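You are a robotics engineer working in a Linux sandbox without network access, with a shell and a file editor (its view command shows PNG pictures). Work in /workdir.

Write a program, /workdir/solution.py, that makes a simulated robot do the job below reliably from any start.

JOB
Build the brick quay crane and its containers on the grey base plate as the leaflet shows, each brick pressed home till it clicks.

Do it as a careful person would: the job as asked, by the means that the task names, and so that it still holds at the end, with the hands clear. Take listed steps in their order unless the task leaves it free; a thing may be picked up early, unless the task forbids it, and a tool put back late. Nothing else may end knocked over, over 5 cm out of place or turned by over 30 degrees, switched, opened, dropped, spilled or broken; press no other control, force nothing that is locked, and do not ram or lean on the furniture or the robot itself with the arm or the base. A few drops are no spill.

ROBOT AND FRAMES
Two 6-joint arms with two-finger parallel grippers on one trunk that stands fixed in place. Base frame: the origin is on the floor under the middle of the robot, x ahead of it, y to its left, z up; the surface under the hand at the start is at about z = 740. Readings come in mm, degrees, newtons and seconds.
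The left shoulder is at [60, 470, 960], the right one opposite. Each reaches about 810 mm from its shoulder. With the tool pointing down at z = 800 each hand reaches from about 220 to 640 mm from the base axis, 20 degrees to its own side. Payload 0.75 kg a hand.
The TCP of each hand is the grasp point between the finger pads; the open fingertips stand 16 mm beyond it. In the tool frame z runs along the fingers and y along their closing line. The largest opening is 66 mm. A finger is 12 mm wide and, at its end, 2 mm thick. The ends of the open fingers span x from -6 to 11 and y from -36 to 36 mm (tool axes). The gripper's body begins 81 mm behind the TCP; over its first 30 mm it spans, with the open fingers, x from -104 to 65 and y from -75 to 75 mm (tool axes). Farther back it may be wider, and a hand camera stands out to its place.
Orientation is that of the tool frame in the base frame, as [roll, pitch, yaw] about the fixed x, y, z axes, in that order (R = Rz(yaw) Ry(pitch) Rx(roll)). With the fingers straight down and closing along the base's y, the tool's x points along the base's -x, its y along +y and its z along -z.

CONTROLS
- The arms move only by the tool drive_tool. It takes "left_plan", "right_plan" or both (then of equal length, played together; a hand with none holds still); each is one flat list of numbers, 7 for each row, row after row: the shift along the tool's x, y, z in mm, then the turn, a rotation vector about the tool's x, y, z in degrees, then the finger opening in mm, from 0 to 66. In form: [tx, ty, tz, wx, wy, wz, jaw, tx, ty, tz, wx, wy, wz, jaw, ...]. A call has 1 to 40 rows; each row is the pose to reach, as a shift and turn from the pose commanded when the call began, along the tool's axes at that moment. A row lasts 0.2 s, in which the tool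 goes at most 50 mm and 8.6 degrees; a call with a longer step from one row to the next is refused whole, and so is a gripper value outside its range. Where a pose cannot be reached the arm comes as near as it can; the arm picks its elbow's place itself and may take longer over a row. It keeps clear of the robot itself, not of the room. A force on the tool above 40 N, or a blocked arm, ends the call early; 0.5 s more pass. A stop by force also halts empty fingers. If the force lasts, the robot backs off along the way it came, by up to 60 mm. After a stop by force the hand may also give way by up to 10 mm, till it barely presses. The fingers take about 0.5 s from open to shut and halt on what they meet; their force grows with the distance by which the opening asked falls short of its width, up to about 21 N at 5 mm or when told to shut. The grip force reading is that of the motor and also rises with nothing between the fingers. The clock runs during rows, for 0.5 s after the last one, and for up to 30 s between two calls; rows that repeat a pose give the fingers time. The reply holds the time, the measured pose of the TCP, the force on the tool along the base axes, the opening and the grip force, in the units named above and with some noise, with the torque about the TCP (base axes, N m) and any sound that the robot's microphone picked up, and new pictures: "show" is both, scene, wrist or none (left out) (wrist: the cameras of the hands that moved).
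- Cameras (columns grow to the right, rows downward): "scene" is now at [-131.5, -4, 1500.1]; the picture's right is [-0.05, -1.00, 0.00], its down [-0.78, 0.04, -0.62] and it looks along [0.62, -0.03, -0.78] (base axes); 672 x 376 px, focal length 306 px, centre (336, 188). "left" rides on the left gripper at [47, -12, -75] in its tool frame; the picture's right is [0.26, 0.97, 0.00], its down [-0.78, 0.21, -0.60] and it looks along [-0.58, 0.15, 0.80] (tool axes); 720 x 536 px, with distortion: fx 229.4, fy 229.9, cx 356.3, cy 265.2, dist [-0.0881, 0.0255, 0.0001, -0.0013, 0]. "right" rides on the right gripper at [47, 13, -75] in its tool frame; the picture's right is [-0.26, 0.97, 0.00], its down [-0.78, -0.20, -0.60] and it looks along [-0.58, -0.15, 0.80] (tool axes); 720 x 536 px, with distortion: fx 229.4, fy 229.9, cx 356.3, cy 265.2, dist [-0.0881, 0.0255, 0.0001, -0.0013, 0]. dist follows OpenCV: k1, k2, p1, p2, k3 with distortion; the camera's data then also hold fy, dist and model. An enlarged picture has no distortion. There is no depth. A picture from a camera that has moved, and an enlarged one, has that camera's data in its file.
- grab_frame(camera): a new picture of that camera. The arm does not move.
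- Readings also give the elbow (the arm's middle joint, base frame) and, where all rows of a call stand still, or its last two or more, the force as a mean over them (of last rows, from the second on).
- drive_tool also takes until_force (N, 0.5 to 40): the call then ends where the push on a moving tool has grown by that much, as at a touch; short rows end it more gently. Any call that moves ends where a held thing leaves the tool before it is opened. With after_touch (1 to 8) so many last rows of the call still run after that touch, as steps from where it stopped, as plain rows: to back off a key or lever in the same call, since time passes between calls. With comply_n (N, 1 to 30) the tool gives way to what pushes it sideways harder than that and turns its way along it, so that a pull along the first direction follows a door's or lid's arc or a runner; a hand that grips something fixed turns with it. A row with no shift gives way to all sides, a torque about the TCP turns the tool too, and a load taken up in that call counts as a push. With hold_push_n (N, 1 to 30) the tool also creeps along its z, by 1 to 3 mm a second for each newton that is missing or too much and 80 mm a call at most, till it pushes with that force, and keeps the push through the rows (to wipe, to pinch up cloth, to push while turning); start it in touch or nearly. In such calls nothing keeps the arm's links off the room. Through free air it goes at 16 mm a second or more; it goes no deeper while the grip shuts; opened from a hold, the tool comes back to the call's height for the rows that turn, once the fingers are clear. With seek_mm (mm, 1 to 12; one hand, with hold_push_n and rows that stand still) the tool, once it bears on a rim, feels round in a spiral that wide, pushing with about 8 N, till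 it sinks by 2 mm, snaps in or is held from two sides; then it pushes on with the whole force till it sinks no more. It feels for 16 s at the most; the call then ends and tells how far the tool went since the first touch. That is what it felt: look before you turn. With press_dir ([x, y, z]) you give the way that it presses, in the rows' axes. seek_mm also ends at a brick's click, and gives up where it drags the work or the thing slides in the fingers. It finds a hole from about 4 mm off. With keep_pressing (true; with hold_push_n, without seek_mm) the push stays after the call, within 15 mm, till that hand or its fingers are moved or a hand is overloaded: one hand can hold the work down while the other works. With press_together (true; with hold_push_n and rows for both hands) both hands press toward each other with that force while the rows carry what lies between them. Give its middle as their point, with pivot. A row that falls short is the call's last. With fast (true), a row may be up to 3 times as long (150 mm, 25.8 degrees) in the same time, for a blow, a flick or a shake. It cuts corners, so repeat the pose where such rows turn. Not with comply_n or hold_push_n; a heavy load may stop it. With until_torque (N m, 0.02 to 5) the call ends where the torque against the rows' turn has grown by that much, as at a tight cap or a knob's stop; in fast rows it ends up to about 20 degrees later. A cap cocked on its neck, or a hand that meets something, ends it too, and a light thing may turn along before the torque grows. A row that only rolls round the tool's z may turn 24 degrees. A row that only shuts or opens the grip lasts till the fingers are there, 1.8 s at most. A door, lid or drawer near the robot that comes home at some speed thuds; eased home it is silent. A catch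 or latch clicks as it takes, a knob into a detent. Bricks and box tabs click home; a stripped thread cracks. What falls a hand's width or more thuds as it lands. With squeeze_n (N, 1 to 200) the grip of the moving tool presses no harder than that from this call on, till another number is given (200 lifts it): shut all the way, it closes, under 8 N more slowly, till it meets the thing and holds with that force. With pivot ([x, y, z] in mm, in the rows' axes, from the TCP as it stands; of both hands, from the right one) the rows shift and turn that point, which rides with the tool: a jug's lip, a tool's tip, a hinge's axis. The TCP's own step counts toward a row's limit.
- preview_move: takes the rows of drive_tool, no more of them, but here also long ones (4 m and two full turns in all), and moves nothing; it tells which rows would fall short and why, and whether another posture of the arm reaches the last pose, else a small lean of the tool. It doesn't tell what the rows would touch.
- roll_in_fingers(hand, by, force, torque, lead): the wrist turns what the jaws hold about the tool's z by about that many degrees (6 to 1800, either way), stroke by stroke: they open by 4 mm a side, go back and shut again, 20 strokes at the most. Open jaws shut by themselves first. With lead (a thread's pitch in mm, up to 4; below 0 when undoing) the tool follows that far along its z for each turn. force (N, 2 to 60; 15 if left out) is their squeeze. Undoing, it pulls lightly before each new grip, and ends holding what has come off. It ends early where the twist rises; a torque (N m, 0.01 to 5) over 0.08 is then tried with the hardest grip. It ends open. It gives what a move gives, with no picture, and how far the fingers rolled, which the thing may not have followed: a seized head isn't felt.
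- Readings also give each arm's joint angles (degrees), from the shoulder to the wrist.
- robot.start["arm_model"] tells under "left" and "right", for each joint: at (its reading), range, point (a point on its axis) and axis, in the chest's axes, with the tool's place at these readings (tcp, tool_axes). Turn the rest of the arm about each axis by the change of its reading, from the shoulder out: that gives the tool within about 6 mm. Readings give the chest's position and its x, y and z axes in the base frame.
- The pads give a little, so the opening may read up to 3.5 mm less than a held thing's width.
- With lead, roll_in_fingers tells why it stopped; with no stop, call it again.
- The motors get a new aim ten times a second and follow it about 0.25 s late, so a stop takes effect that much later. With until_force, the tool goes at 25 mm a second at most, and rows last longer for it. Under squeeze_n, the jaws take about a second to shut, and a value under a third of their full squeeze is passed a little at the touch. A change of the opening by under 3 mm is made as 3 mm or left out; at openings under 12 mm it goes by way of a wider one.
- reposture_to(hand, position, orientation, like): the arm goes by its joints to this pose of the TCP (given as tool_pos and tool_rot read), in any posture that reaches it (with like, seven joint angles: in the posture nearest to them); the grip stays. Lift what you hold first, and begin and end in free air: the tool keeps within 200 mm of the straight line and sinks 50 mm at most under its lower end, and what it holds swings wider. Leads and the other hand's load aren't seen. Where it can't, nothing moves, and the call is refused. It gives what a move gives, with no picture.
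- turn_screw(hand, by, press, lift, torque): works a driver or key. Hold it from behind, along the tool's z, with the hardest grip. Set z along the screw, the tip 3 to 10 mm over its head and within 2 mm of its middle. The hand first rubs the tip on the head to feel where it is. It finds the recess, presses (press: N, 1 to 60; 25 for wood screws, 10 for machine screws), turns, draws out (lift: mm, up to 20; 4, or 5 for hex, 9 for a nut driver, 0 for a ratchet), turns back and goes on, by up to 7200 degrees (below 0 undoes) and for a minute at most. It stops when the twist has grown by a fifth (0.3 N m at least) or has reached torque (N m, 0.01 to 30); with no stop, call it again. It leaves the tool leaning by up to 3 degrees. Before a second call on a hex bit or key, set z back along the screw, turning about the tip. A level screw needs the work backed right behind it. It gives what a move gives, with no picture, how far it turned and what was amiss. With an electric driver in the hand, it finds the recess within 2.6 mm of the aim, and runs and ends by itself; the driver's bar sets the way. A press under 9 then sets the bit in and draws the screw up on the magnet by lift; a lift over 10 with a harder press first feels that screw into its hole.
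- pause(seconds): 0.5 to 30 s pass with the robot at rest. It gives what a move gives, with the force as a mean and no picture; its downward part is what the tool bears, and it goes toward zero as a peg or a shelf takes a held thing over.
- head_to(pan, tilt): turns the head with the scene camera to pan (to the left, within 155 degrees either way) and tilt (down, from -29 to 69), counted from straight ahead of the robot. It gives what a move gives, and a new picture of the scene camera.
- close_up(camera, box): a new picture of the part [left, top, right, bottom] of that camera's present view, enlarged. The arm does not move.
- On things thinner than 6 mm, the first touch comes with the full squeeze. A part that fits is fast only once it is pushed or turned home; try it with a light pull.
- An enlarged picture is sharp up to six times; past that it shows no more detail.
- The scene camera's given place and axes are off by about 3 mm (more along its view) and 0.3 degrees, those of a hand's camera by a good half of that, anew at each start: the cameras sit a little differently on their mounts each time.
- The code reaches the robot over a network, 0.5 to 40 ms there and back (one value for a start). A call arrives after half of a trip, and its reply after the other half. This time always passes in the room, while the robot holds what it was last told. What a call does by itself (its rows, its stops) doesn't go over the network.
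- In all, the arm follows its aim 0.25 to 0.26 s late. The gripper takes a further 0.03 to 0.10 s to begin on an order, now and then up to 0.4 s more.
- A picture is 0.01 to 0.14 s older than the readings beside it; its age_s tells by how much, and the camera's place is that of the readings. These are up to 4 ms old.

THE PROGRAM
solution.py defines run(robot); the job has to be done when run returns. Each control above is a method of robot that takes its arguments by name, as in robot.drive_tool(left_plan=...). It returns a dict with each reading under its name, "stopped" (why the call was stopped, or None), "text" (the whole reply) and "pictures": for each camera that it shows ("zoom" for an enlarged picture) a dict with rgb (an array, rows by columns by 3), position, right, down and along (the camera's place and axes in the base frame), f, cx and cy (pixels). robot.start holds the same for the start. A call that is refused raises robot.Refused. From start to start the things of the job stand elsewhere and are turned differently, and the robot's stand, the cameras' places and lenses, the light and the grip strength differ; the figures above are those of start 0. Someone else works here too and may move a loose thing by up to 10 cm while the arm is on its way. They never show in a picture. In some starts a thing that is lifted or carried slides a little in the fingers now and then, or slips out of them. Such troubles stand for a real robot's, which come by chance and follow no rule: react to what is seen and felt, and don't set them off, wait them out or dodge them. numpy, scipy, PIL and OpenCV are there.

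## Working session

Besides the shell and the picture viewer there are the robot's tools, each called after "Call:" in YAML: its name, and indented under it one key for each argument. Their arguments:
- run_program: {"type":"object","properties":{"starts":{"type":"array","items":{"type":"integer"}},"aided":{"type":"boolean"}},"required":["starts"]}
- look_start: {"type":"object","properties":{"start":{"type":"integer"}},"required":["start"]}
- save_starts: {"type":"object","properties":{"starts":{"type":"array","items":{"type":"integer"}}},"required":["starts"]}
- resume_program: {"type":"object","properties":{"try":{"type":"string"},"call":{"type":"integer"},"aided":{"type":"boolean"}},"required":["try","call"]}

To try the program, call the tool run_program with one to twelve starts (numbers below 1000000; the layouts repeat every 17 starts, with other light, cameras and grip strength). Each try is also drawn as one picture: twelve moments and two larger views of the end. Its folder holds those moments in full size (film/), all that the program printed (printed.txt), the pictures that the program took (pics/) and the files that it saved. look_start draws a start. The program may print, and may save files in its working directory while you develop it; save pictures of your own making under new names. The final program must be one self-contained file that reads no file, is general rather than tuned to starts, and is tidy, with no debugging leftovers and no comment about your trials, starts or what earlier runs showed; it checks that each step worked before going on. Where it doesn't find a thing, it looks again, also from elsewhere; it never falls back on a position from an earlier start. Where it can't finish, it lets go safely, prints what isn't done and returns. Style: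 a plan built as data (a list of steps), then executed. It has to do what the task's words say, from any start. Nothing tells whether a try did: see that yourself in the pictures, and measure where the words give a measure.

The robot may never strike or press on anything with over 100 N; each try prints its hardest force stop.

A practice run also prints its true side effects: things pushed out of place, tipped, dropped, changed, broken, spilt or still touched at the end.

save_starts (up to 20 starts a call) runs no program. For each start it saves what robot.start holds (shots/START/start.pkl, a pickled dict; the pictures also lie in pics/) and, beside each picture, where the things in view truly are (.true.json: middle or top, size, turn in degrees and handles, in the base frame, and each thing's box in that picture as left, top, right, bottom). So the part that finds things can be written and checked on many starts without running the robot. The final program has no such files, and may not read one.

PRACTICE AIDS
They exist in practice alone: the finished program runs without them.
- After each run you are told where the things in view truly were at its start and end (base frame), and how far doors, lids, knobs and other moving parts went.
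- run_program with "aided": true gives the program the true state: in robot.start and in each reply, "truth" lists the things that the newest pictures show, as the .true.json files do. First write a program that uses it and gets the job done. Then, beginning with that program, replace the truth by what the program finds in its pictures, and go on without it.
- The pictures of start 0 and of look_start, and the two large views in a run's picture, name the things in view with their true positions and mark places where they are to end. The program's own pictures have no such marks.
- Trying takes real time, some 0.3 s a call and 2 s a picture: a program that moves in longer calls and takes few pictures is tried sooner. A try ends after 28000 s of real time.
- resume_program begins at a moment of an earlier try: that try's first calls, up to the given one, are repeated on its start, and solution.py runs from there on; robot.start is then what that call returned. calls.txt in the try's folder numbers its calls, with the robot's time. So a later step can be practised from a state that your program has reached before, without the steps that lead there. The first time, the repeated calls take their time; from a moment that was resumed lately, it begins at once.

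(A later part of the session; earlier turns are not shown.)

View /tmp/a.png

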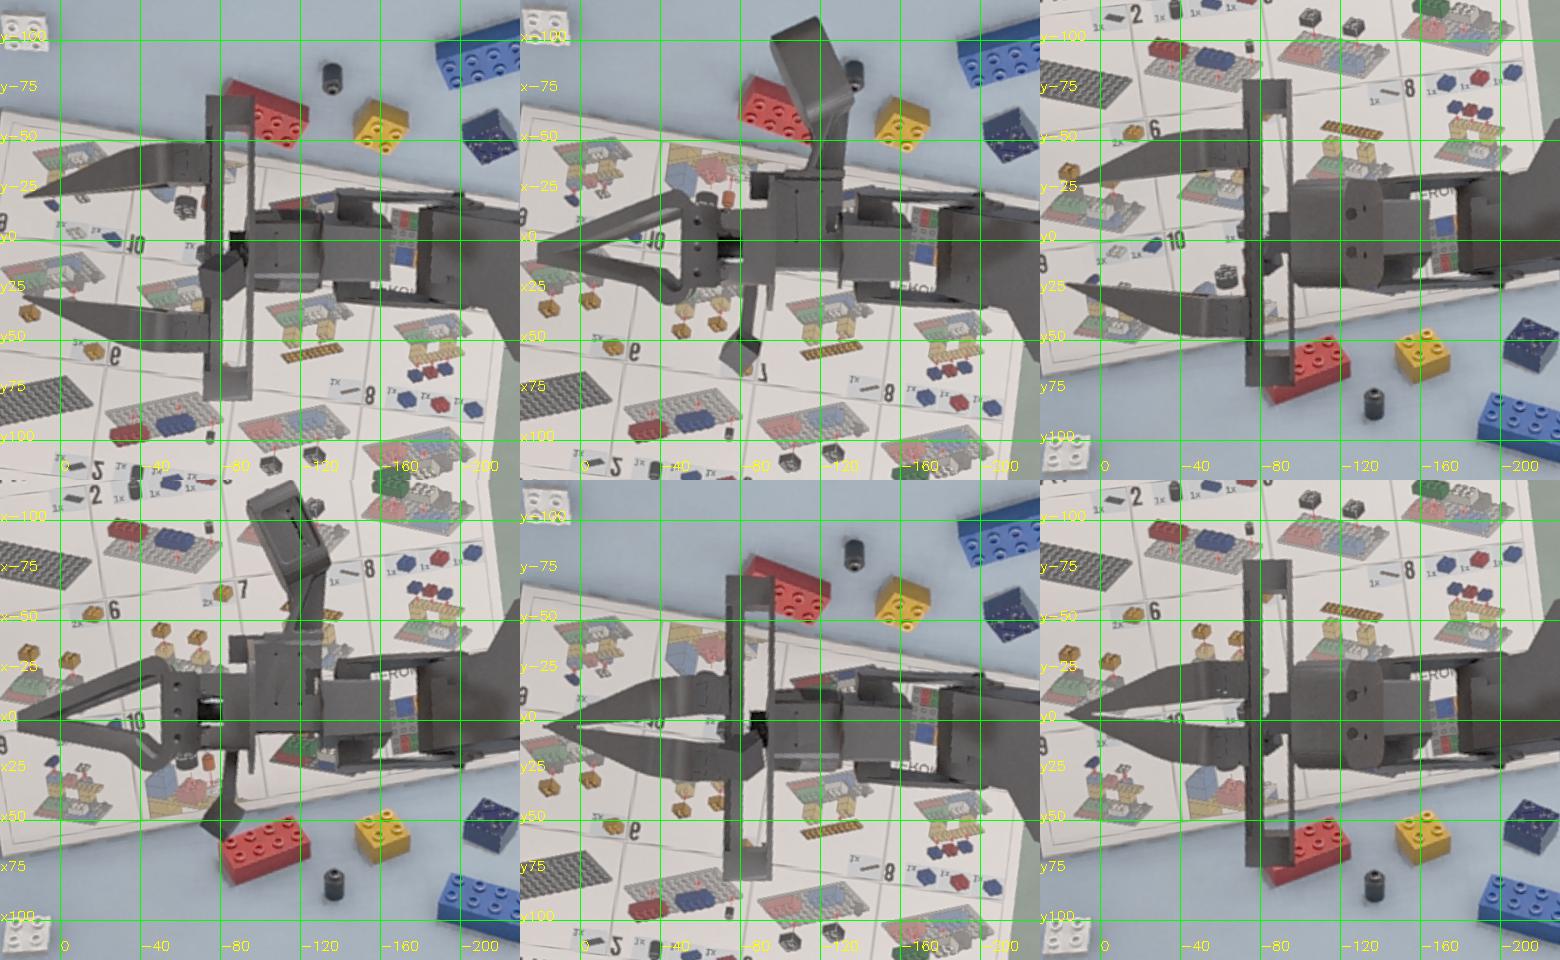

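```bash
cd /workdir && ls && ls src dev && wc -l src/*.py && cat src/00_head.py src/10_geometry.py
```

```text
__pycache__
dev
pics
runs
shots
solution.py
src
start0
dev:
a3.py
a3b.py
dlog.py
e1.py
e10.py
e11.py
e2.py
e3.py
e4.py
e5.py
e6.py
e7.py
e8.py
e9.py
ev.py
fing.py
ground0.pkl
ground1.pkl
ground10.pkl
ground11.pkl
ground12.pkl
ground13.pkl
ground14.pkl
ground15.pkl
ground16.pkl
ground2.pkl
ground3.pkl
ground4.pkl
ground5.pkl
ground6.pkl
ground7.pkl
ground8.pkl
ground9.pkl
jl.py
kin0.py
lag.py
load.py
mk.sh
mont.py
pr.py
rp.py
see.py
t1.py
t10.py
t11.py
t12.py
t2.py
t3.py
t4.py
t5.py
t6.py
t7.py
t8.py
t9.py
tr.sh
trace.py
xcommon.py
xlib.py

src:
00_head.py
10_geometry.py
20_fit.py
30_survey.py
40_arm.py
50_hand.py
60_planner.py
70_builder.py
   70 src/00_head.py
  216 src/10_geometry.py
  171 src/20_fit.py
  246 src/30_survey.py
  213 src/40_arm.py
  124 src/50_hand.py
  150 src/60_planner.py
  257 src/70_builder.py
 1447 total
"""Builds the brick quay crane of the leaflet on the grey base plate.

The head camera finds the loose parts.  The left hand passes what the right one cannot reach; the right hand
builds.  Its camera measures the held brick against the studs below it, by fitting edge models to enlarged
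pictures, so the arm's own errors drop out.  Units are mm and degrees; a pose is a 4 x 4 matrix.
"""
from collections import namedtuple
from functools import cached_property, lru_cache
from itertools import combinations, product

import cv2
import numpy as np
from scipy.optimize import linear_sum_assignment
from scipy.spatial import ConvexHull
from scipy.spatial.transform import Rotation

# ---------------------------------------------------------------------------------------------- the plan

PITCH, BRICK, PLATE = 16.0, 19.2, 6.4
PLAY = 0.25                                     # a body is this much smaller than its cells, on each side
STUD_HEIGHT, STUD_RADIUS, BORE_RADIUS = 4.0, 4.62, 2.85
SLOPE_LIP = 3.4

Kind = namedtuple("Kind", "colour form length width height")
KINDS = {
    "base plate": Kind("grey", "box", 12, 6, PLATE),
    "red 2x4": Kind("red", "box", 4, 2, BRICK),
    "blue 2x4": Kind("blue", "box", 4, 2, BRICK),
    "green 2x4": Kind("green", "box", 4, 2, BRICK),
    "white 2x3": Kind("white", "box", 3, 2, BRICK),
    "black 2x2": Kind("black", "box", 2, 2, BRICK),
    "yellow 2x2": Kind("yellow", "box", 2, 2, BRICK),
    "blue 2x2": Kind("blue", "box", 2, 2, BRICK),
    "red 2x2": Kind("red", "box", 2, 2, BRICK),
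    "clear 2x2": Kind("clear", "box", 2, 2, BRICK),
    "yellow beam": Kind("yellow", "box", 10, 2, PLATE),
    "white roof": Kind("white", "box", 2, 2, PLATE),
    "blue slope": Kind("blue", "slope", 2, 2, BRICK),
    "black drum": Kind("black", "round", 2, 2, BRICK),
    "black bollard": Kind("black", "round", 1, 1, BRICK),
    "orange lamp": Kind("orange", "round", 1, 1, BRICK),
}

# Columns count from the left and rows from the front of the leaflet's view from above; both name a part's
# first stud.  The level is the height of its foot over the base plate's face.
Step = namedtuple("Step", "panel kind column row level")
BEAM_TOP = 3 * BRICK + PLATE
PLAN = [
    Step(2, "red 2x4", 1, 0, 0),
    Step(2, "blue 2x4", 7, 0, 0),
    Step(2, "black bollard", 11, 4, 0),
    Step(3, "black 2x2", 1, 4, 0),
    Step(3, "black 2x2", 7, 4, 0),
    Step(4, "green 2x4", 2, 0, BRICK),
    Step(4, "white 2x3", 7, 0, BRICK),
    Step(5, "yellow 2x2", 1, 4, BRICK),
    Step(5, "yellow 2x2", 7, 4, BRICK),
    Step(6, "yellow 2x2", 1, 4, 2 * BRICK),
    Step(6, "yellow 2x2", 7, 4, 2 * BRICK),
    Step(7, "yellow beam", 1, 4, 3 * BRICK),
    Step(8, "blue 2x2", 1, 4, BEAM_TOP),
    Step(8, "red 2x2", 4, 4, BEAM_TOP),
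    Step(8, "clear 2x2", 7, 4, BEAM_TOP),
    Step(9, "white roof", 7, 4, BEAM_TOP + BRICK),
    Step(9, "blue slope", 1, 4, BEAM_TOP + BRICK),
    Step(10, "black drum", 4, 4, BEAM_TOP + BRICK),
    Step(10, "orange lamp", 7, 4, BEAM_TOP + BRICK + PLATE),
]


# ---------------------------------------------------------------------------------------------- poses

def pose(position=(0, 0, 0), rotation=np.eye(3)):
    matrix = np.eye(4)
    matrix[:3, :3], matrix[:3, 3] = rotation, position
    return matrix


def turn(x=0.0, y=0.0, z=0.0):
    """The rotation matrix of a rotation vector."""
    return Rotation.from_rotvec([x, y, z], degrees=True).as_matrix()


def rotvec(matrix):
    return Rotation.from_matrix(matrix[:3, :3]).as_rotvec(degrees=True)


def inverse(matrix):
    rotation = matrix[:3, :3].T
    return pose(-rotation @ matrix[:3, 3], rotation)


def apply(matrix, points):
    return np.asarray(points, float) @ matrix[:3, :3].T + matrix[:3, 3]


def raised(matrix, height):
    return pose([0, 0, height]) @ matrix


def offset_of(matrix):
    """A pose as six numbers: its shift and its rotation vector."""
    return np.r_[matrix[:3, 3], rotvec(matrix)]


def offset(x=0.0, y=0.0, z=0.0, rx=0.0, ry=0.0, rz=0.0):
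    return pose([x, y, z], turn(rx, ry, rz))


def yaw_of(matrix):
    return np.degrees(np.arctan2(matrix[1, 0], matrix[0, 0]))


def tilt_of(matrix):
    return np.degrees(np.arccos(np.clip(matrix[2, 2], -1, 1)))


def norm(vectors):
    return np.linalg.norm(vectors, axis=-1)


def ring(count):
    """Level unit vectors, evenly round."""
    angles = np.arange(count) * 2 * np.pi / count
    return np.c_[np.cos(angles), np.sin(angles), np.zeros(count)]


# ---------------------------------------------------------------------------------------------- shapes

UP = np.array([0.0, 0.0, 1.0])


class Shape:
    """A rigid body made of convex blocks and upright cylinders, with points along its edges.

    A row of `edges` holds a point, the edge's direction there and, on a stud's rim, the normal of the wall.
    """

    def __init__(self):
        self.blocks, self.cylinders, self.barrels, self.hulls = [], [], [], []
        self.edges = np.zeros((0, 9))

    def add_edge(self, points, directions, walls=(0, 0, 0)):
        columns = np.broadcast_arrays(points, directions, walls)
        self.edges = np.vstack([self.edges, np.hstack(columns)])

    def add_block(self, corners):
        corners = np.array(corners, float)
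        faces = np.unique(ConvexHull(corners).equations.round(6), axis=0)
        self.blocks.append(faces)
        self.hulls.append(corners)
        on_face = np.abs(corners @ faces[:, :3].T + faces[:, 3]) < 1e-3
        for i, j in combinations(range(len(corners)), 2):
            if (on_face[i] & on_face[j]).sum() == 2:
                span = corners[j] - corners[i]
                shares = np.linspace(0, 1, int(norm(span) / 1.6) + 2)[1:-1, None]
                self.add_edge(corners[i] + shares * span, span / norm(span))

    def add_barrel(self, foot, radius, height):
        self.cylinders.append([*foot, radius, height])
        self.barrels.append((foot, radius, height))
        out = ring(int(radius * 5))
        self.hulls.append(np.vstack([foot + radius * out, foot + radius * out + height * UP]))
        for level in (0, height):
            self.add_edge(foot + radius * out + level * UP, np.cross(UP, out))

    def add_stud(self, foot):
        self.cylinders.append([*foot, STUD_RADIUS, STUD_HEIGHT])
        for radius, count, side in ((STUD_RADIUS, 16, 1), (BORE_RADIUS, 12, -1)):
            out = ring(count)
            self.add_edge(foot + radius * out + STUD_HEIGHT * UP, np.cross(UP, out), side * out)

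    def add_part(self, name, foot):
        kind = KINDS[name]
        x, y = half_size(name) - PLAY
        if kind.form == "round":
            self.add_barrel(foot, x, kind.height)
        else:
            section = [(-x, 0), (x, 0), (x, kind.height)]
            section += [(0, kind.height), (-x, SLOPE_LIP)] if kind.form == "slope" else [(-x, kind.height)]
            self.add_block([foot + (along, across, up) for along, up in section for across in (-y, y)])
        for column, row in product(range(kind.form == "slope", kind.length), range(kind.width)):
            self.add_stud(foot + np.r_[(np.array([column, row]) + 0.5) * PITCH - half_size(name), kind.height])

    def edges_from(self, eye):
        """The edges, together with the outlines that round bodies show to this eye."""
        rows = [self.edges]
        for foot, radius, height in self.barrels:
            towards = (eye - foot) * (1, 1, 0)
            angle = np.degrees(np.arccos(min(1.0, radius / norm(towards))))
            for side, level in product((-1, 1), np.arange(1, height - 0.5, 1.2)):
                point = foot + turn(z=side * angle) @ towards * radius / norm(towards) + level * UP
                rows.append([np.r_[point, UP, 0, 0, 0]])
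        return np.vstack(rows)

    def hides(self, eye, points, margin=-0.02):
        """Which of the points the body, grown by the margin, hides from the eye."""
        rays = points - eye
        hidden = np.zeros(len(points), bool)
        for faces in self.blocks:
            rate = rays @ faces[:, :3].T + 1e-12
            crossing = (margin - faces[:, :3] @ eye - faces[:, 3]) / rate
            enters, leaves = np.where(rate < 0, crossing, 0).max(1), np.where(rate > 0, crossing, 1).min(1)
            hidden |= enters < leaves
        if self.cylinders:
            x, y, z, radius, height = np.array(self.cylinders, np.float32).T
            offset, flat = np.array([x - eye[0], y - eye[1]], np.float32), rays[:, :2].astype(np.float32)
            square = (flat ** 2).sum(1, keepdims=True) + 1e-6
            nearest = flat @ offset / square
            spread = nearest ** 2 - ((offset ** 2).sum(0) - (radius + margin) ** 2) / square
            ray, hit = np.nonzero(spread > 0)
            nearest, spread = nearest[ray, hit], np.sqrt(spread[ray, hit])
            levels = (np.array([z[hit] - margin, z[hit] + height[hit] + margin]) - eye[2]) / (rays[ray, 2] + 1e-9)
            enters, leaves = np.maximum(nearest - spread, levels.min(0)), np.minimum(nearest + spread, levels.max(0))
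            hidden[ray[enters < np.minimum(leaves, 1)]] = True
        return hidden


def half_size(name):
    return np.array([KINDS[name].length, KINDS[name].width]) * PITCH / 2


def symmetry(name):
    """The least turn about the upright that leaves a part looking the same; any will do for a round single stud."""
    kind = KINDS[name]
    return 360 if kind.form == "slope" else 180 if kind.length > kind.width else 90 if kind.length > 1 else 15


def seat_of(step):
    """Where the middle of a step's foot belongs, in the frame of the base plate's foot."""
    corner = np.array([step.column, step.row]) * PITCH - half_size("base plate")
    return np.r_[corner + half_size(step.kind), PLATE + step.level]


def cells_of(step):
    kind = KINDS[step.kind]
    return set(product(range(step.column, step.column + kind.length), range(step.row, step.row + kind.width)))


def studs_under(step):
    """The studs that hold a step's part, in the frame of its foot."""
    below = [cells_of(other) for other in PLAN if abs(other.level + KINDS[other.kind].height - step.level) < 0.1]
    cells = np.array(sorted(cells_of(step) & set().union(*below) if below else cells_of(step)))
    return np.c_[(cells - (step.column, step.row) + 0.5) * PITCH - half_size(step.kind), np.zeros(len(cells))]


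@lru_cache(maxsize=None)
def shape_of(name, built=()):
    """A part with its foot at the origin; the base plate comes with the steps that are built on it."""
    shape = Shape()
    shape.add_part(name, np.zeros(3))
    for step in built:
        shape.add_part(step.kind, seat_of(step))
    return shape


# Cuts through a finger, in the tool frame: z, least x, greatest x, thickness.
FINGER_CUTS = ((16, -1.9, 8.25, 1.5), (-14, -4.25, 12.8, 19.45), (-31, -7, 16, 29), (-52, -10, 30, 27), (-70, -5, 25, 25))
PAD_X, TIP_Z = 3.1, 16.0
TIP = np.array([PAD_X, 0.0, TIP_Z])
BODY_POINTS = np.array([*product(np.linspace(-104, 65, 8), range(-75, 76, 25), [-81]),
                        *product((-104, -20, 65), (-75, 0, 75), [-130]),
                        *product((35, 55, 72), (-35, -12, 12, 35), [-66])])         # the gripper's body and its camera


@lru_cache(maxsize=None)
def finger_shape(gap, cuts=FINGER_CUTS):
    """The two fingers in the tool frame."""
    shape = Shape()
    for side, pair in product((-1, 1), zip(cuts, cuts[1:])):
        shape.add_block([(x, side * (gap / 2 + y), z) for z, *xs, thick in pair for x in xs for y in (0, thick)])
    shape.edges = shape.edges[shape.edges[:, 2] > cuts[-1][0] + 1]
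    return shape


@lru_cache(maxsize=None)
def hand_points(gap, margin):
    """Points on the fingers and the gripper's body, grown sideways by the margin."""
    points = []
    for z in (16, 11, 5, -2, -14, -31, -52):
        low, high, thick = (np.interp(z, *np.array(FINGER_CUTS)[::-1, [0, k]].T) for k in (1, 2, 3))
        points += [(x, side * (gap / 2 + y), z) for x in (low - margin, PAD_X, high + margin)
                   for side in (-1, 1) for y in (0, thick + margin)]
    return np.vstack([points, BODY_POINTS])
```

```bash
cd /workdir && cat src/20_fit.py src/30_survey.py
```

```text
# ---------------------------------------------------------------------------------------------- edge fitting

TONES = np.array([[0.3, 0.59, 0.11], [0.4, -0.335, -0.065], [-0.135, -0.265, 0.4]])     # brightness and two tints
FOUND = 0.42                                    # a fit's least score for a thing that is there


class Picture:
    """An undistorted picture and the pose that its camera was read at."""

    def __init__(self, data):
        self.f, self.centre = data["f"], np.array([data["cx"], data["cy"]])
        self.pose = pose(data["position"], np.array([data["right"], data["down"], data["along"]]).T)
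        self.rgb = np.ascontiguousarray(data["rgb"], np.uint8)
        if data.get("dist") is not None:
            lens = np.array([[self.f, 0, data["cx"]], [0, data["fy"], data["cy"]], [0, 0, 1]])
            plain = np.array([[self.f, 0, data["cx"]], [0, self.f, data["cy"]], [0, 0, 1]])
            self.rgb = cv2.undistort(self.rgb, lens, np.array(data["dist"], float), None, plain)
        self.size = np.array(self.rgb.shape[1::-1])
        self.tone = cv2.transform(cv2.GaussianBlur(self.rgb.astype(np.float32), (0, 0), 0.7), TONES)
        self.level = cv2.GaussianBlur(self.tone[..., 0], (0, 0), 4) + 25

    def project(self, points):
        """Pixels of points that are given in the camera's frame."""
        return points[..., :2] / np.maximum(points[..., 2:], 1.0) * self.f + self.centre

    def shows(self, pixels, border=3):
        return ((pixels >= border) & (pixels <= self.size - 1 - border)).all(-1)

    @cached_property
    def edge_maps(self):
        """For eight directions, at half size: how surely an edge runs across that direction near each pixel."""
        across, down = (cv2.Sobel(self.tone, -1, *order) / (8 * self.level[..., None]) for order in ((1, 0), (0, 1)))
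        xx, xy, yy = (across ** 2).sum(2), (across * down).sum(2), (down ** 2).sum(2)
        maps = []
        for x, y, _ in ring(16)[:8]:
            power = np.maximum((x * x - y * y) * (xx - yy) + 4 * x * y * xy, 0)
            sure = cv2.dilate((power / (xx + yy + 0.025 ** 2)).astype(np.float32) ** 2, np.ones((3, 3)))
            maps.append(cv2.GaussianBlur(sure, (0, 0), 1.0)[::2, ::2])
        return np.array(maps)


def sample(image, pixels):
    """The image's values at a two-dimensional array of pixels."""
    return cv2.remap(image, pixels.astype(np.float32), None, cv2.INTER_LINEAR, borderMode=cv2.BORDER_REPLICATE)


def visible_edges(picture, shape, seen_at, screens=()):
    """The edge points that the picture shows.  All poses, those of the (shape, pose) screens too, are the camera's."""
    eye = inverse(seen_at)[:3, 3]
    edges = shape.edges_from(eye)
    points = apply(seen_at, edges[:, :3])
    keep = picture.shows(picture.project(points), 5) & (points[:, 2] > 10)
    for screen, at in screens:
        keep[keep] = ~screen.hides(inverse(at)[:3, 3], apply(inverse(at), points[keep]), margin=1.0)
    edges = edges[keep]
    return edges[~shape.hides(eye, edges[:, :3])]


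def edge_profiles(picture, edges, seen_at, reach):
    """Each edge point's pixel and normal, and the picture's contrast along that normal, in half pixels."""
    points = apply(seen_at, edges[:, :3])
    pixels = picture.project(points)
    along = picture.project(points + 0.1 * edges[:, 3:6] @ seen_at[:3, :3].T) - pixels
    along /= norm(along)[:, None] + 1e-9
    normals = along[:, ::-1] * (-1, 1)
    offsets = np.arange(-reach - 1, reach + 1.25, 0.5)
    line = pixels[:, None] + offsets[:, None] * normals[:, None]
    tones = sum(sample(picture.tone, line + aside * along[:, None]) for aside in (-1.2, 0, 1.2)) / 3
    change = (tones[:, 2:] - tones[:, :-2]) / sample(picture.level, pixels[:, None])[..., None]
    contrast = norm(change)
    # A stud's wall is darker than its top, so there the contrast has a sign.
    walls = edges[:, 6:] @ seen_at[:3, :3].T
    faces_us = (walls * points).sum(1) < 0
    sign = np.sign(((picture.project(points + 0.1 * walls) - pixels) * normals).sum(1))
    contrast[faces_us] = np.maximum(-sign[:, None] * change[..., 0], 0)[faces_us]
    return pixels, normals, offsets[1:-1], contrast


def edge_peaks(offsets, contrast):
    """Where each profile has its peaks, and how much each counts (0 where there is none)."""
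    before, here, after = contrast[:, :-2], contrast[:, 1:-1], contrast[:, 2:]
    places = offsets[1:-1] + 0.25 * np.clip((after - before) / np.maximum(2 * here - before - after, 1e-6), -1, 1)
    return places, np.where((here >= before) & (here > after), here ** 2 / (here ** 2 + 0.025 ** 2), 0)


class Fit(namedtuple("Fit", "pose score count doubt", defaults=[None])):
    @property
    def worth(self):
        """For choosing among fits that show more or less of a thing."""
        return (self.score - 0.3) * self.count


def fit_shape(picture, shape, guess, screens=(), widths=(4, 2.5, 1.5, 1), slack=(20, 20, 20, 10, 10, 10)):
    """Moves the shape, from a guess in the camera's frame, until its edges lie on those of the picture.

    The widths are those of the search, in pixels, round by round.  The slack tells how far the guess may be off,
    along and about the shape's own axes.  The score is the share of the visible edge that was found.
    """
    seen_at, moved, score, edges = guess, np.zeros(6), 0.0, ()
    stiffness = 1 / np.square(slack)
    for width in widths:
        edges = visible_edges(picture, shape, seen_at, screens)
        if len(edges) < 20:
            return Fit(seen_at, 0.0, len(edges))
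        pixels, normals, offsets, contrast = edge_profiles(picture, edges, seen_at, np.ceil(2.2 * width))
        places, worth = edge_peaks(offsets, contrast)
        rows = np.arange(len(edges))
        for spread in width * np.array([1, 1, 0.85, 0.7, 0.6]):
            points = apply(seen_at, edges[:, :3])
            misses = places - ((picture.project(points) - pixels) * normals).sum(1)[:, None]
            weights = worth * np.exp(-0.5 * (misses / spread) ** 2)
            best = weights.argmax(1)
            miss, weight = misses[rows, best], weights[rows, best]
            pull = np.c_[normals, -(normals * points[:, :2]).sum(1) / points[:, 2]] * picture.f / points[:, 2:]
            pull = pull @ seen_at[:3, :3]
            slopes = np.c_[pull, np.radians(np.cross(edges[:, :3], pull))]
            weighted = slopes.T * weight / (2 * spread) ** 2
            doubt = np.linalg.inv(weighted @ slopes + np.diag(stiffness))
            step = doubt @ (weighted @ miss - stiffness * moved)
            seen_at, moved, score = seen_at @ pose(step[:3], turn(*step[3:])), moved + step, weight.mean()
    return Fit(seen_at, score, len(edges), doubt)


def edge_template(picture, shape, guess, screens):
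    """A few hundred of the visible edge points, in the camera's frame, and the edge map that each belongs to."""
    edges = visible_edges(picture, shape, guess, screens)
    edges = edges[::len(edges) // 400 * 2 + 1]
    points = apply(guess, edges[:, :3])
    along = picture.project(points + 0.1 * edges[:, 3:6] @ guess[:3, :3].T) - picture.project(points)
    return points, np.round(np.arctan2(along[:, 0], -along[:, 1]) * 8 / np.pi).astype(int) % 8


def best_peaks(scores, keep):
    peaks = np.argwhere(scores == cv2.dilate(scores, np.ones((7, 7))))
    return peaks[np.argsort(-scores[tuple(peaks.T)])[:keep]]


def search_far(picture, shape, guesses, reach, keep):
    """Slides each guess over the picture by up to `reach` pixels; gives the best places as fits."""
    half = int(reach / 2) + 1
    maps = np.pad(picture.edge_maps, ((0, 0), (half, half + 1), (half, half + 1)))
    windows = np.lib.stride_tricks.sliding_window_view(maps, (2 * half + 1,) * 2, axis=(1, 2))
    found = []
    for guess in guesses:
        points, directions = edge_template(picture, shape, guess, ())
        if len(points) >= 20:
            columns, rows = np.round(picture.project(points) / 2).astype(int).T
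            scores = windows[directions, rows, columns].mean(0)
            for peak in best_peaks(scores, keep):
                shift = (peak[::-1] - half) * 2 * np.median(points[:, 2]) / picture.f
                found.append(Fit(pose([*shift, 0]) @ guess, scores[tuple(peak)], len(points)))
    return sorted(found, key=lambda fit: -fit.score)[:keep]


def search_near(picture, shape, guesses, reach, screens, keep, axes=(0, 1)):
    """Slides each guess along two of its own axes by up to `reach` mm, in true perspective."""
    step = max(2.5 * guesses[0][2, 3] / picture.f, reach / 25)
    steps = np.arange(-(reach // step), reach // step + 1) * step
    shifts = np.float32(np.stack(np.meshgrid(steps, steps), -1) @ np.eye(3)[list(axes)])
    maps, found = np.pad(picture.edge_maps, ((0, 0), (1, 1), (1, 1)), constant_values=0.25), []
    for guess in guesses:
        points, directions = edge_template(picture, shape, guess, screens)
        if len(points) >= 20:
            pixels = picture.project(np.float32(points) + np.float32(shifts @ guess[:3, :3].T)[:, :, None])
            cells = np.clip(np.int32(pixels / 2 + 1.5), 0, np.array(maps.shape[:0:-1]) - 1)
            scores = maps[directions, cells[..., 1], cells[..., 0]].mean(-1)
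            for peak in map(tuple, best_peaks(scores, keep)):
                found.append(Fit(guess @ pose(shifts[peak]), scores[peak], len(points)))
    return sorted(found, key=lambda fit: -fit.score)[:keep]


# ---------------------------------------------------------------------------------------------- finding the parts

TABLE = 740.0
SURVEY_FOCUS = 1300.0

# Colours are told by how they differ from the table's: the logarithms of green, red / green and blue / green.
COLOURS = {
    "table": (0, 0, 0), "shade": (-0.5, 0.05, -0.02), "grey": (-0.2, 0.1, -0.06), "white": (0.2, 0.13, -0.12),
    "black": (-1.25, 0.07, -0.04), "clear": (-1.13, 0, 0.28), "blue": (-0.75, -0.27, 0.5),
    "green": (-0.4, -0.7, -0.6), "red": (-1.1, 1.2, -0.12), "orange": (-0.65, 0.85, -0.75), "yellow": (-0.25, 0.44, -1.1),
}
FAMILIES = [("grey", "white"), ("black", "clear", "blue"), ("green",), ("red", "orange", "yellow")]


def stitch(wide, tiles):
    """One large picture from close-ups of a wide one, each brought to the wide one's exposure."""
    size = (wide.size * (2.92, 1.95)).astype(int)
    rgb = np.zeros((size[1], size[0], 3), np.uint8)

    def laid_out(picture, image):
        scale = SURVEY_FOCUS / picture.f
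        return cv2.warpAffine(image, np.c_[np.eye(2) * scale, size / 2 - scale * picture.centre], tuple(size))

    reference = laid_out(wide, wide.rgb)
    for tile in tiles:
        inside = laid_out(tile, np.full(tile.rgb.shape[:2], 255, np.uint8)) == 255
        values = laid_out(tile, tile.rgb)[inside]
        gain = np.median((reference[inside][::20] + 1.0) / (values[::20] + 1.0), axis=0)
        rgb[inside] = np.clip(values * gain, 0, 255)
    right, down, along, position = wide.pose[:3].T
    return Picture(dict(rgb=rgb, f=SURVEY_FOCUS, cx=size[0] / 2, cy=size[1] / 2,
                        right=right, down=down, along=along, position=position))


def disc(radius):
    return cv2.getStructuringElement(cv2.MORPH_ELLIPSE, (2 * radius + 1,) * 2)


def colour_distance(shades, colour):
    return norm((shades - np.float32(COLOURS[colour])) * np.float32((0.5, 1, 1)))


def on_level(camera, directions, height):
    """Where rays of a camera, given in its own frame, meet a level plane."""
    directions = directions @ camera[:3, :3].T
    return camera[:3, 3] + directions * (height - camera[2, 3]) / directions[..., 2:]


def standing(matrix):
    """The nearest pose that is upright on the table."""
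    return offset(*matrix[:2, 3], TABLE, rz=yaw_of(matrix))


def looks_as_large(name, area, leeway):
    length, width = 2 * half_size(name)
    return 0.5 / leeway < area / (0.8 * length * width + 0.35 * (length + width) * KINDS[name].height) < 2 * leeway


Part = namedtuple("Part", "name pose")


class Survey:
    """The head's view of the table: where it is bare, and what lies on it."""

    def __init__(self, picture):
        self.picture = picture
        smooth = cv2.GaussianBlur(picture.tone, (0, 0), 1.0)
        change = np.hypot(*(norm(cv2.Sobel(smooth, -1, *order)) for order in ((1, 0), (0, 1)))) / (8 * picture.level)
        calm = cv2.erode(np.uint8(change < 0.022), np.ones((5, 5)))
        _, patches, sizes, _ = cv2.connectedComponentsWithStats(calm, connectivity=4)
        self.bare = patches == 1 + sizes[1:, cv2.CC_STAT_AREA].argmax()
        self.top = cv2.fillConvexPoly(np.uint8(self.bare), cv2.convexHull(cv2.findNonZero(np.uint8(self.bare))), 1) > 0
        self.open = self.top & ~self.bare       # what lies on the table and is not yet accounted for
        logs = np.log(cv2.GaussianBlur(np.float32(picture.rgb), (0, 0), 1.5) + 10)
        logs = cv2.transform(logs, np.array([[0, 1, 0], [1, -1, 0], [0, -1, 1.0]]))
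        weights = np.float32(self.bare[::8, ::8])
        table = cv2.GaussianBlur(logs[::8, ::8] * weights[..., None], (0, 0), 12)
        table /= cv2.GaussianBlur(weights, (0, 0), 12)[..., None] + 1e-9
        self.shades = logs - cv2.resize(table, tuple(picture.size))
        self.colours = np.argmin([colour_distance(self.shades, colour) for colour in COLOURS], axis=0)
        self.colours[self.bare] = 0
        self.table = self.coloured(["table", "shade"]) & (cv2.distanceTransform(np.uint8(~self.bare), cv2.DIST_L2, 3) < 50)
        self.solid = cv2.morphologyEx(np.uint8((change > 0.045) | ~self.table), cv2.MORPH_CLOSE, disc(7))
        self.by_table = cv2.dilate(cv2.erode(np.uint8(self.table), disc(2)), disc(11))

    def pixels_of(self, points):
        return self.picture.project(apply(inverse(self.picture.pose), points))

    def surroundings(self, corners, margin=12):
        """The pixels in and round a convex body's outline, as an index, and how far outside it each one lies."""
        pixels = self.pixels_of(corners)
        low, high = np.clip(np.int32([pixels.min(0) - margin, pixels.max(0) + margin]), 0, self.picture.size - 1)
        rows, columns = np.mgrid[low[1]:high[1] + 1, low[0]:high[0] + 1].reshape(2, -1)
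        sides = ConvexHull(pixels).equations
        return (rows, columns), (np.c_[columns, rows] @ sides[:, :2].T + sides[:, 2]).max(1)

    def set_aside(self, shape, at):
        """Leaves a thing that was found out of all further searches."""
        for hull in shape.hulls:
            pixels, outside = self.surroundings(apply(at, np.vstack([hull, hull + STUD_HEIGHT * UP])))
            self.open[pixels] &= outside > 3

    def coloured(self, colours):
        return np.isin(self.colours, [list(COLOURS).index(colour) for colour in colours])

    def lumps(self, radius):
        """Things of any colour, parted at necks that are narrower than a disc of this radius."""
        return cv2.morphologyEx(self.solid * self.open, cv2.MORPH_OPEN, disc(radius)) > 0

    def patches(self, masks):
        """The masks' patches by the table: the ray through each one's middle, and its area in square mm."""
        found = []
        for mask in masks:
            mask = cv2.morphologyEx(cv2.medianBlur(np.uint8(mask & self.open), 7), cv2.MORPH_OPEN, disc(5))
            for border in cv2.findContours(mask, cv2.RETR_LIST, cv2.CHAIN_APPROX_NONE)[0]:
                moments = cv2.moments(border)
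                if moments["m00"] > 100 and self.by_table[border[:, 0, 1], border[:, 0, 0]].mean() > 0.6:
                    middle = np.array([moments["m10"], moments["m01"]]) / moments["m00"]
                    ray = np.r_[(middle - self.picture.centre) / self.picture.f, 1]
                    depth = norm(on_level(self.picture.pose, ray, TABLE) - self.picture.pose[:3, 3]) / norm(ray)
                    area = moments["m00"] * (depth / self.picture.f) ** 2
                    if all(norm(ray - other) * depth > 5 or abs(area / size - 1) > 0.4 for other, size in found):
                        found.append((ray, area))
        return found

    def fit(self, shape, guesses, reach, keep):
        """The best fit of an upright shape on the table near these poses."""
        camera, fits = self.picture.pose, [Fit(guesses[0], 0.0, 0)]
        for found in search_far(self.picture, shape, inverse(camera) @ np.array(guesses), reach, keep):
            at = pose(on_level(camera, found.pose[:3, 3], TABLE), (camera @ found.pose)[:3, :3])
            fit = fit_shape(self.picture, shape, inverse(camera) @ at, (), (2, 1.2, 1), (20, 20, 0.3, 0.3, 0.3, 10))
            fits.append(fit._replace(pose=standing(camera @ fit.pose)))
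        return max(fits, key=lambda fit: fit.score)

    def match(self, name, ray, leeway, built=()):
        kind = KINDS[name]
        foot = on_level(self.picture.pose, ray, TABLE + kind.height / 2) - kind.height / 2 * UP
        guesses = [pose(foot, turn(z=yaw)) for yaw in np.arange(0, 360 if built else symmetry(name), 18 / kind.length)]
        return self.fit(shape_of(name, built), guesses, (6 + 5 * kind.length) * leeway ** 0.5, 2 + kind.length // 2)

    def likeness(self, name, fit):
        """A fit's score, less what speaks against it in the colours within and round its outline."""
        corners = apply(fit.pose, shape_of(name).hulls[0])
        if not self.picture.shows(self.pixels_of(corners)).all():
            return 0.0
        pixels, outside = self.surroundings(corners)
        colour = KINDS[name].colour
        shade = np.median(self.shades[pixels][outside < -1], axis=0)
        excess = colour_distance(shade, colour) - min(colour_distance(shade, kind.colour) for kind in KINDS.values() if kind.colour != 'grey')
        around = self.colours[pixels][(outside > 5) & (outside < 10)]
        spill, clutter = np.mean(around == list(COLOURS).index(colour)), np.mean(around > 1)
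        return fit.score - excess - spill / 2 - max(0.0, clutter - 0.4) - self.bare[pixels][outside < -1].mean()

    def find_plate(self, built):
        """The base plate with these steps built on it."""
        patches = self.patches([self.coloured(FAMILIES[0]), self.lumps(30)])
        leeway = 2 if built else 1
        fits = [self.match("base plate", ray, leeway, built) for ray, area in patches if looks_as_large("base plate", area, leeway)]
        best = max(fits, key=lambda fit: fit.worth, default=None)
        if best is None or best.score < FOUND:
            return None
        self.set_aside(shape_of("base plate", built), best.pose)
        return best.pose

    def find_parts(self, names, leeway=1):
        """Those of the named parts that are seen standing on the table; a second, wider search follows the first."""
        sites = []
        for ray, area in self.patches([*map(self.coloured, FAMILIES), self.lumps(9), self.lumps(17)]):
            fits, site = {}, {}
            for name in set(names):
                if looks_as_large(name, area, leeway):
                    body = KINDS[name][1:]
                    fit = fits[body] = fits.get(body) or self.match(name, ray, leeway)
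                    site[name] = fit._replace(score=self.likeness(name, fit))
            if site:
                sites.append(site)
        places, distinct = [], []
        for site in sorted(sites, key=lambda site: -max(fit.score for fit in site.values())):
            place = max(site.values(), key=lambda fit: fit.score).pose[:3, 3]
            if all(norm(place - other) > 20 for other in places):
                places.append(place)
                distinct.append(site)
        scores = np.array([[site[name].score if name in site else -1 for site in distinct] + [0.3] * len(names)
                           for name in names])
        chosen = linear_sum_assignment(scores, maximize=True)[1]
        found = [Part(name, distinct[k][name].pose) for name, k in zip(names, chosen) if k < len(distinct)]
        for part in found:
            self.set_aside(shape_of(part.name), part.pose)
        missing = [name for name, k in zip(names, chosen) if k >= len(distinct)]
        return found + (self.find_parts(missing, 4) if missing and leeway == 1 else [])

    def ground(self):
        """A map of all else that stands on the table.  One view tells no heights, so things count as steep hills."""
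        x, y = np.mgrid[:MAP_SIZE[0], :MAP_SIZE[1]] * CELL + MAP_CORNER[:, None, None]
        pixels = np.float32(self.pixels_of(np.dstack([x, y, np.full_like(x, TABLE)])))
        free = cv2.morphologyEx(np.uint8(self.top & (self.table | ~self.open)), cv2.MORPH_CLOSE, disc(4))
        _, patches = cv2.connectedComponents(cv2.morphologyEx(free, cv2.MORPH_OPEN, disc(6)))
        free = patches == np.median(patches[self.bare])
        before = ~np.maximum.accumulate(free[::-1], axis=0)[::-1] & free.any(0)      # below the table's front edge
        tall = ~np.maximum.accumulate(free, axis=0)                                   # no table shows behind it
        free, before, tall = (cv2.remap(np.uint8(mask), pixels, None, cv2.INTER_NEAREST) for mask in (free, before, tall))
        taken = np.uint8((free + before == 0) & (x > x[free > 0].min()))
        inward = CELL * cv2.distanceTransform(taken, cv2.DIST_L2, 5)
        rims = 65 * cv2.dilate(np.float32(inward > 25), disc(int(35 / CELL)))
        ramps = 2.1 * CELL * np.cumsum(cv2.dilate(tall, np.ones((1, 21))), axis=0)
        heights = np.max([np.minimum(2.1 * inward, 200), rims, np.minimum(ramps, 280)], axis=0)
        return Ground(np.float32(heights), free > 0)


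CELL, MAP_CORNER, MAP_SIZE = 2.0, np.array([100.0, -850.0]), (450, 850)


class Ground:
    """Heights over the table, cell by cell, and the cells where the table is known to be."""

    def __init__(self, heights, table):
        self.heights, self.table = heights, table

    @staticmethod
    def cells(points):
        cells = np.clip(np.int32((points[..., :2] - MAP_CORNER) / CELL + 0.5), 0, np.array(MAP_SIZE) - 1)
        return cells[..., 0], cells[..., 1]

    def with_parts(self, parts):
        heights = self.heights.copy()
        for part in sorted(parts, key=lambda part: part.pose[2, 3]):
            corners = apply(part.pose, shape_of(part.name).hulls[0])
            outline = cv2.convexHull(np.int32(np.c_[self.cells(corners)[::-1]]))
            cv2.fillConvexPoly(heights, outline, corners[:, 2].max() + STUD_HEIGHT - TABLE)
        return Ground(heights, self.table)

    def grown(self, margin):
        heights = cv2.dilate(self.heights, disc(int(margin / CELL)))
        return Ground(heights + np.float32(margin), self.table)

    def depth(self, points):
        """How deep the deepest point of each set lies in what stands on the table; less than 0 where all are clear."""
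        heights = self.heights[self.cells(points)]
        return np.where(heights > 0, TABLE + heights - points[..., 2], -np.inf).max(-1)

    @cached_property
    def room(self):
        """The distance from each cell to the nearest that is not bare table."""
        return CELL * cv2.distanceTransform(np.uint8(self.table & (self.heights == 0)), cv2.DIST_L2, 5)
```

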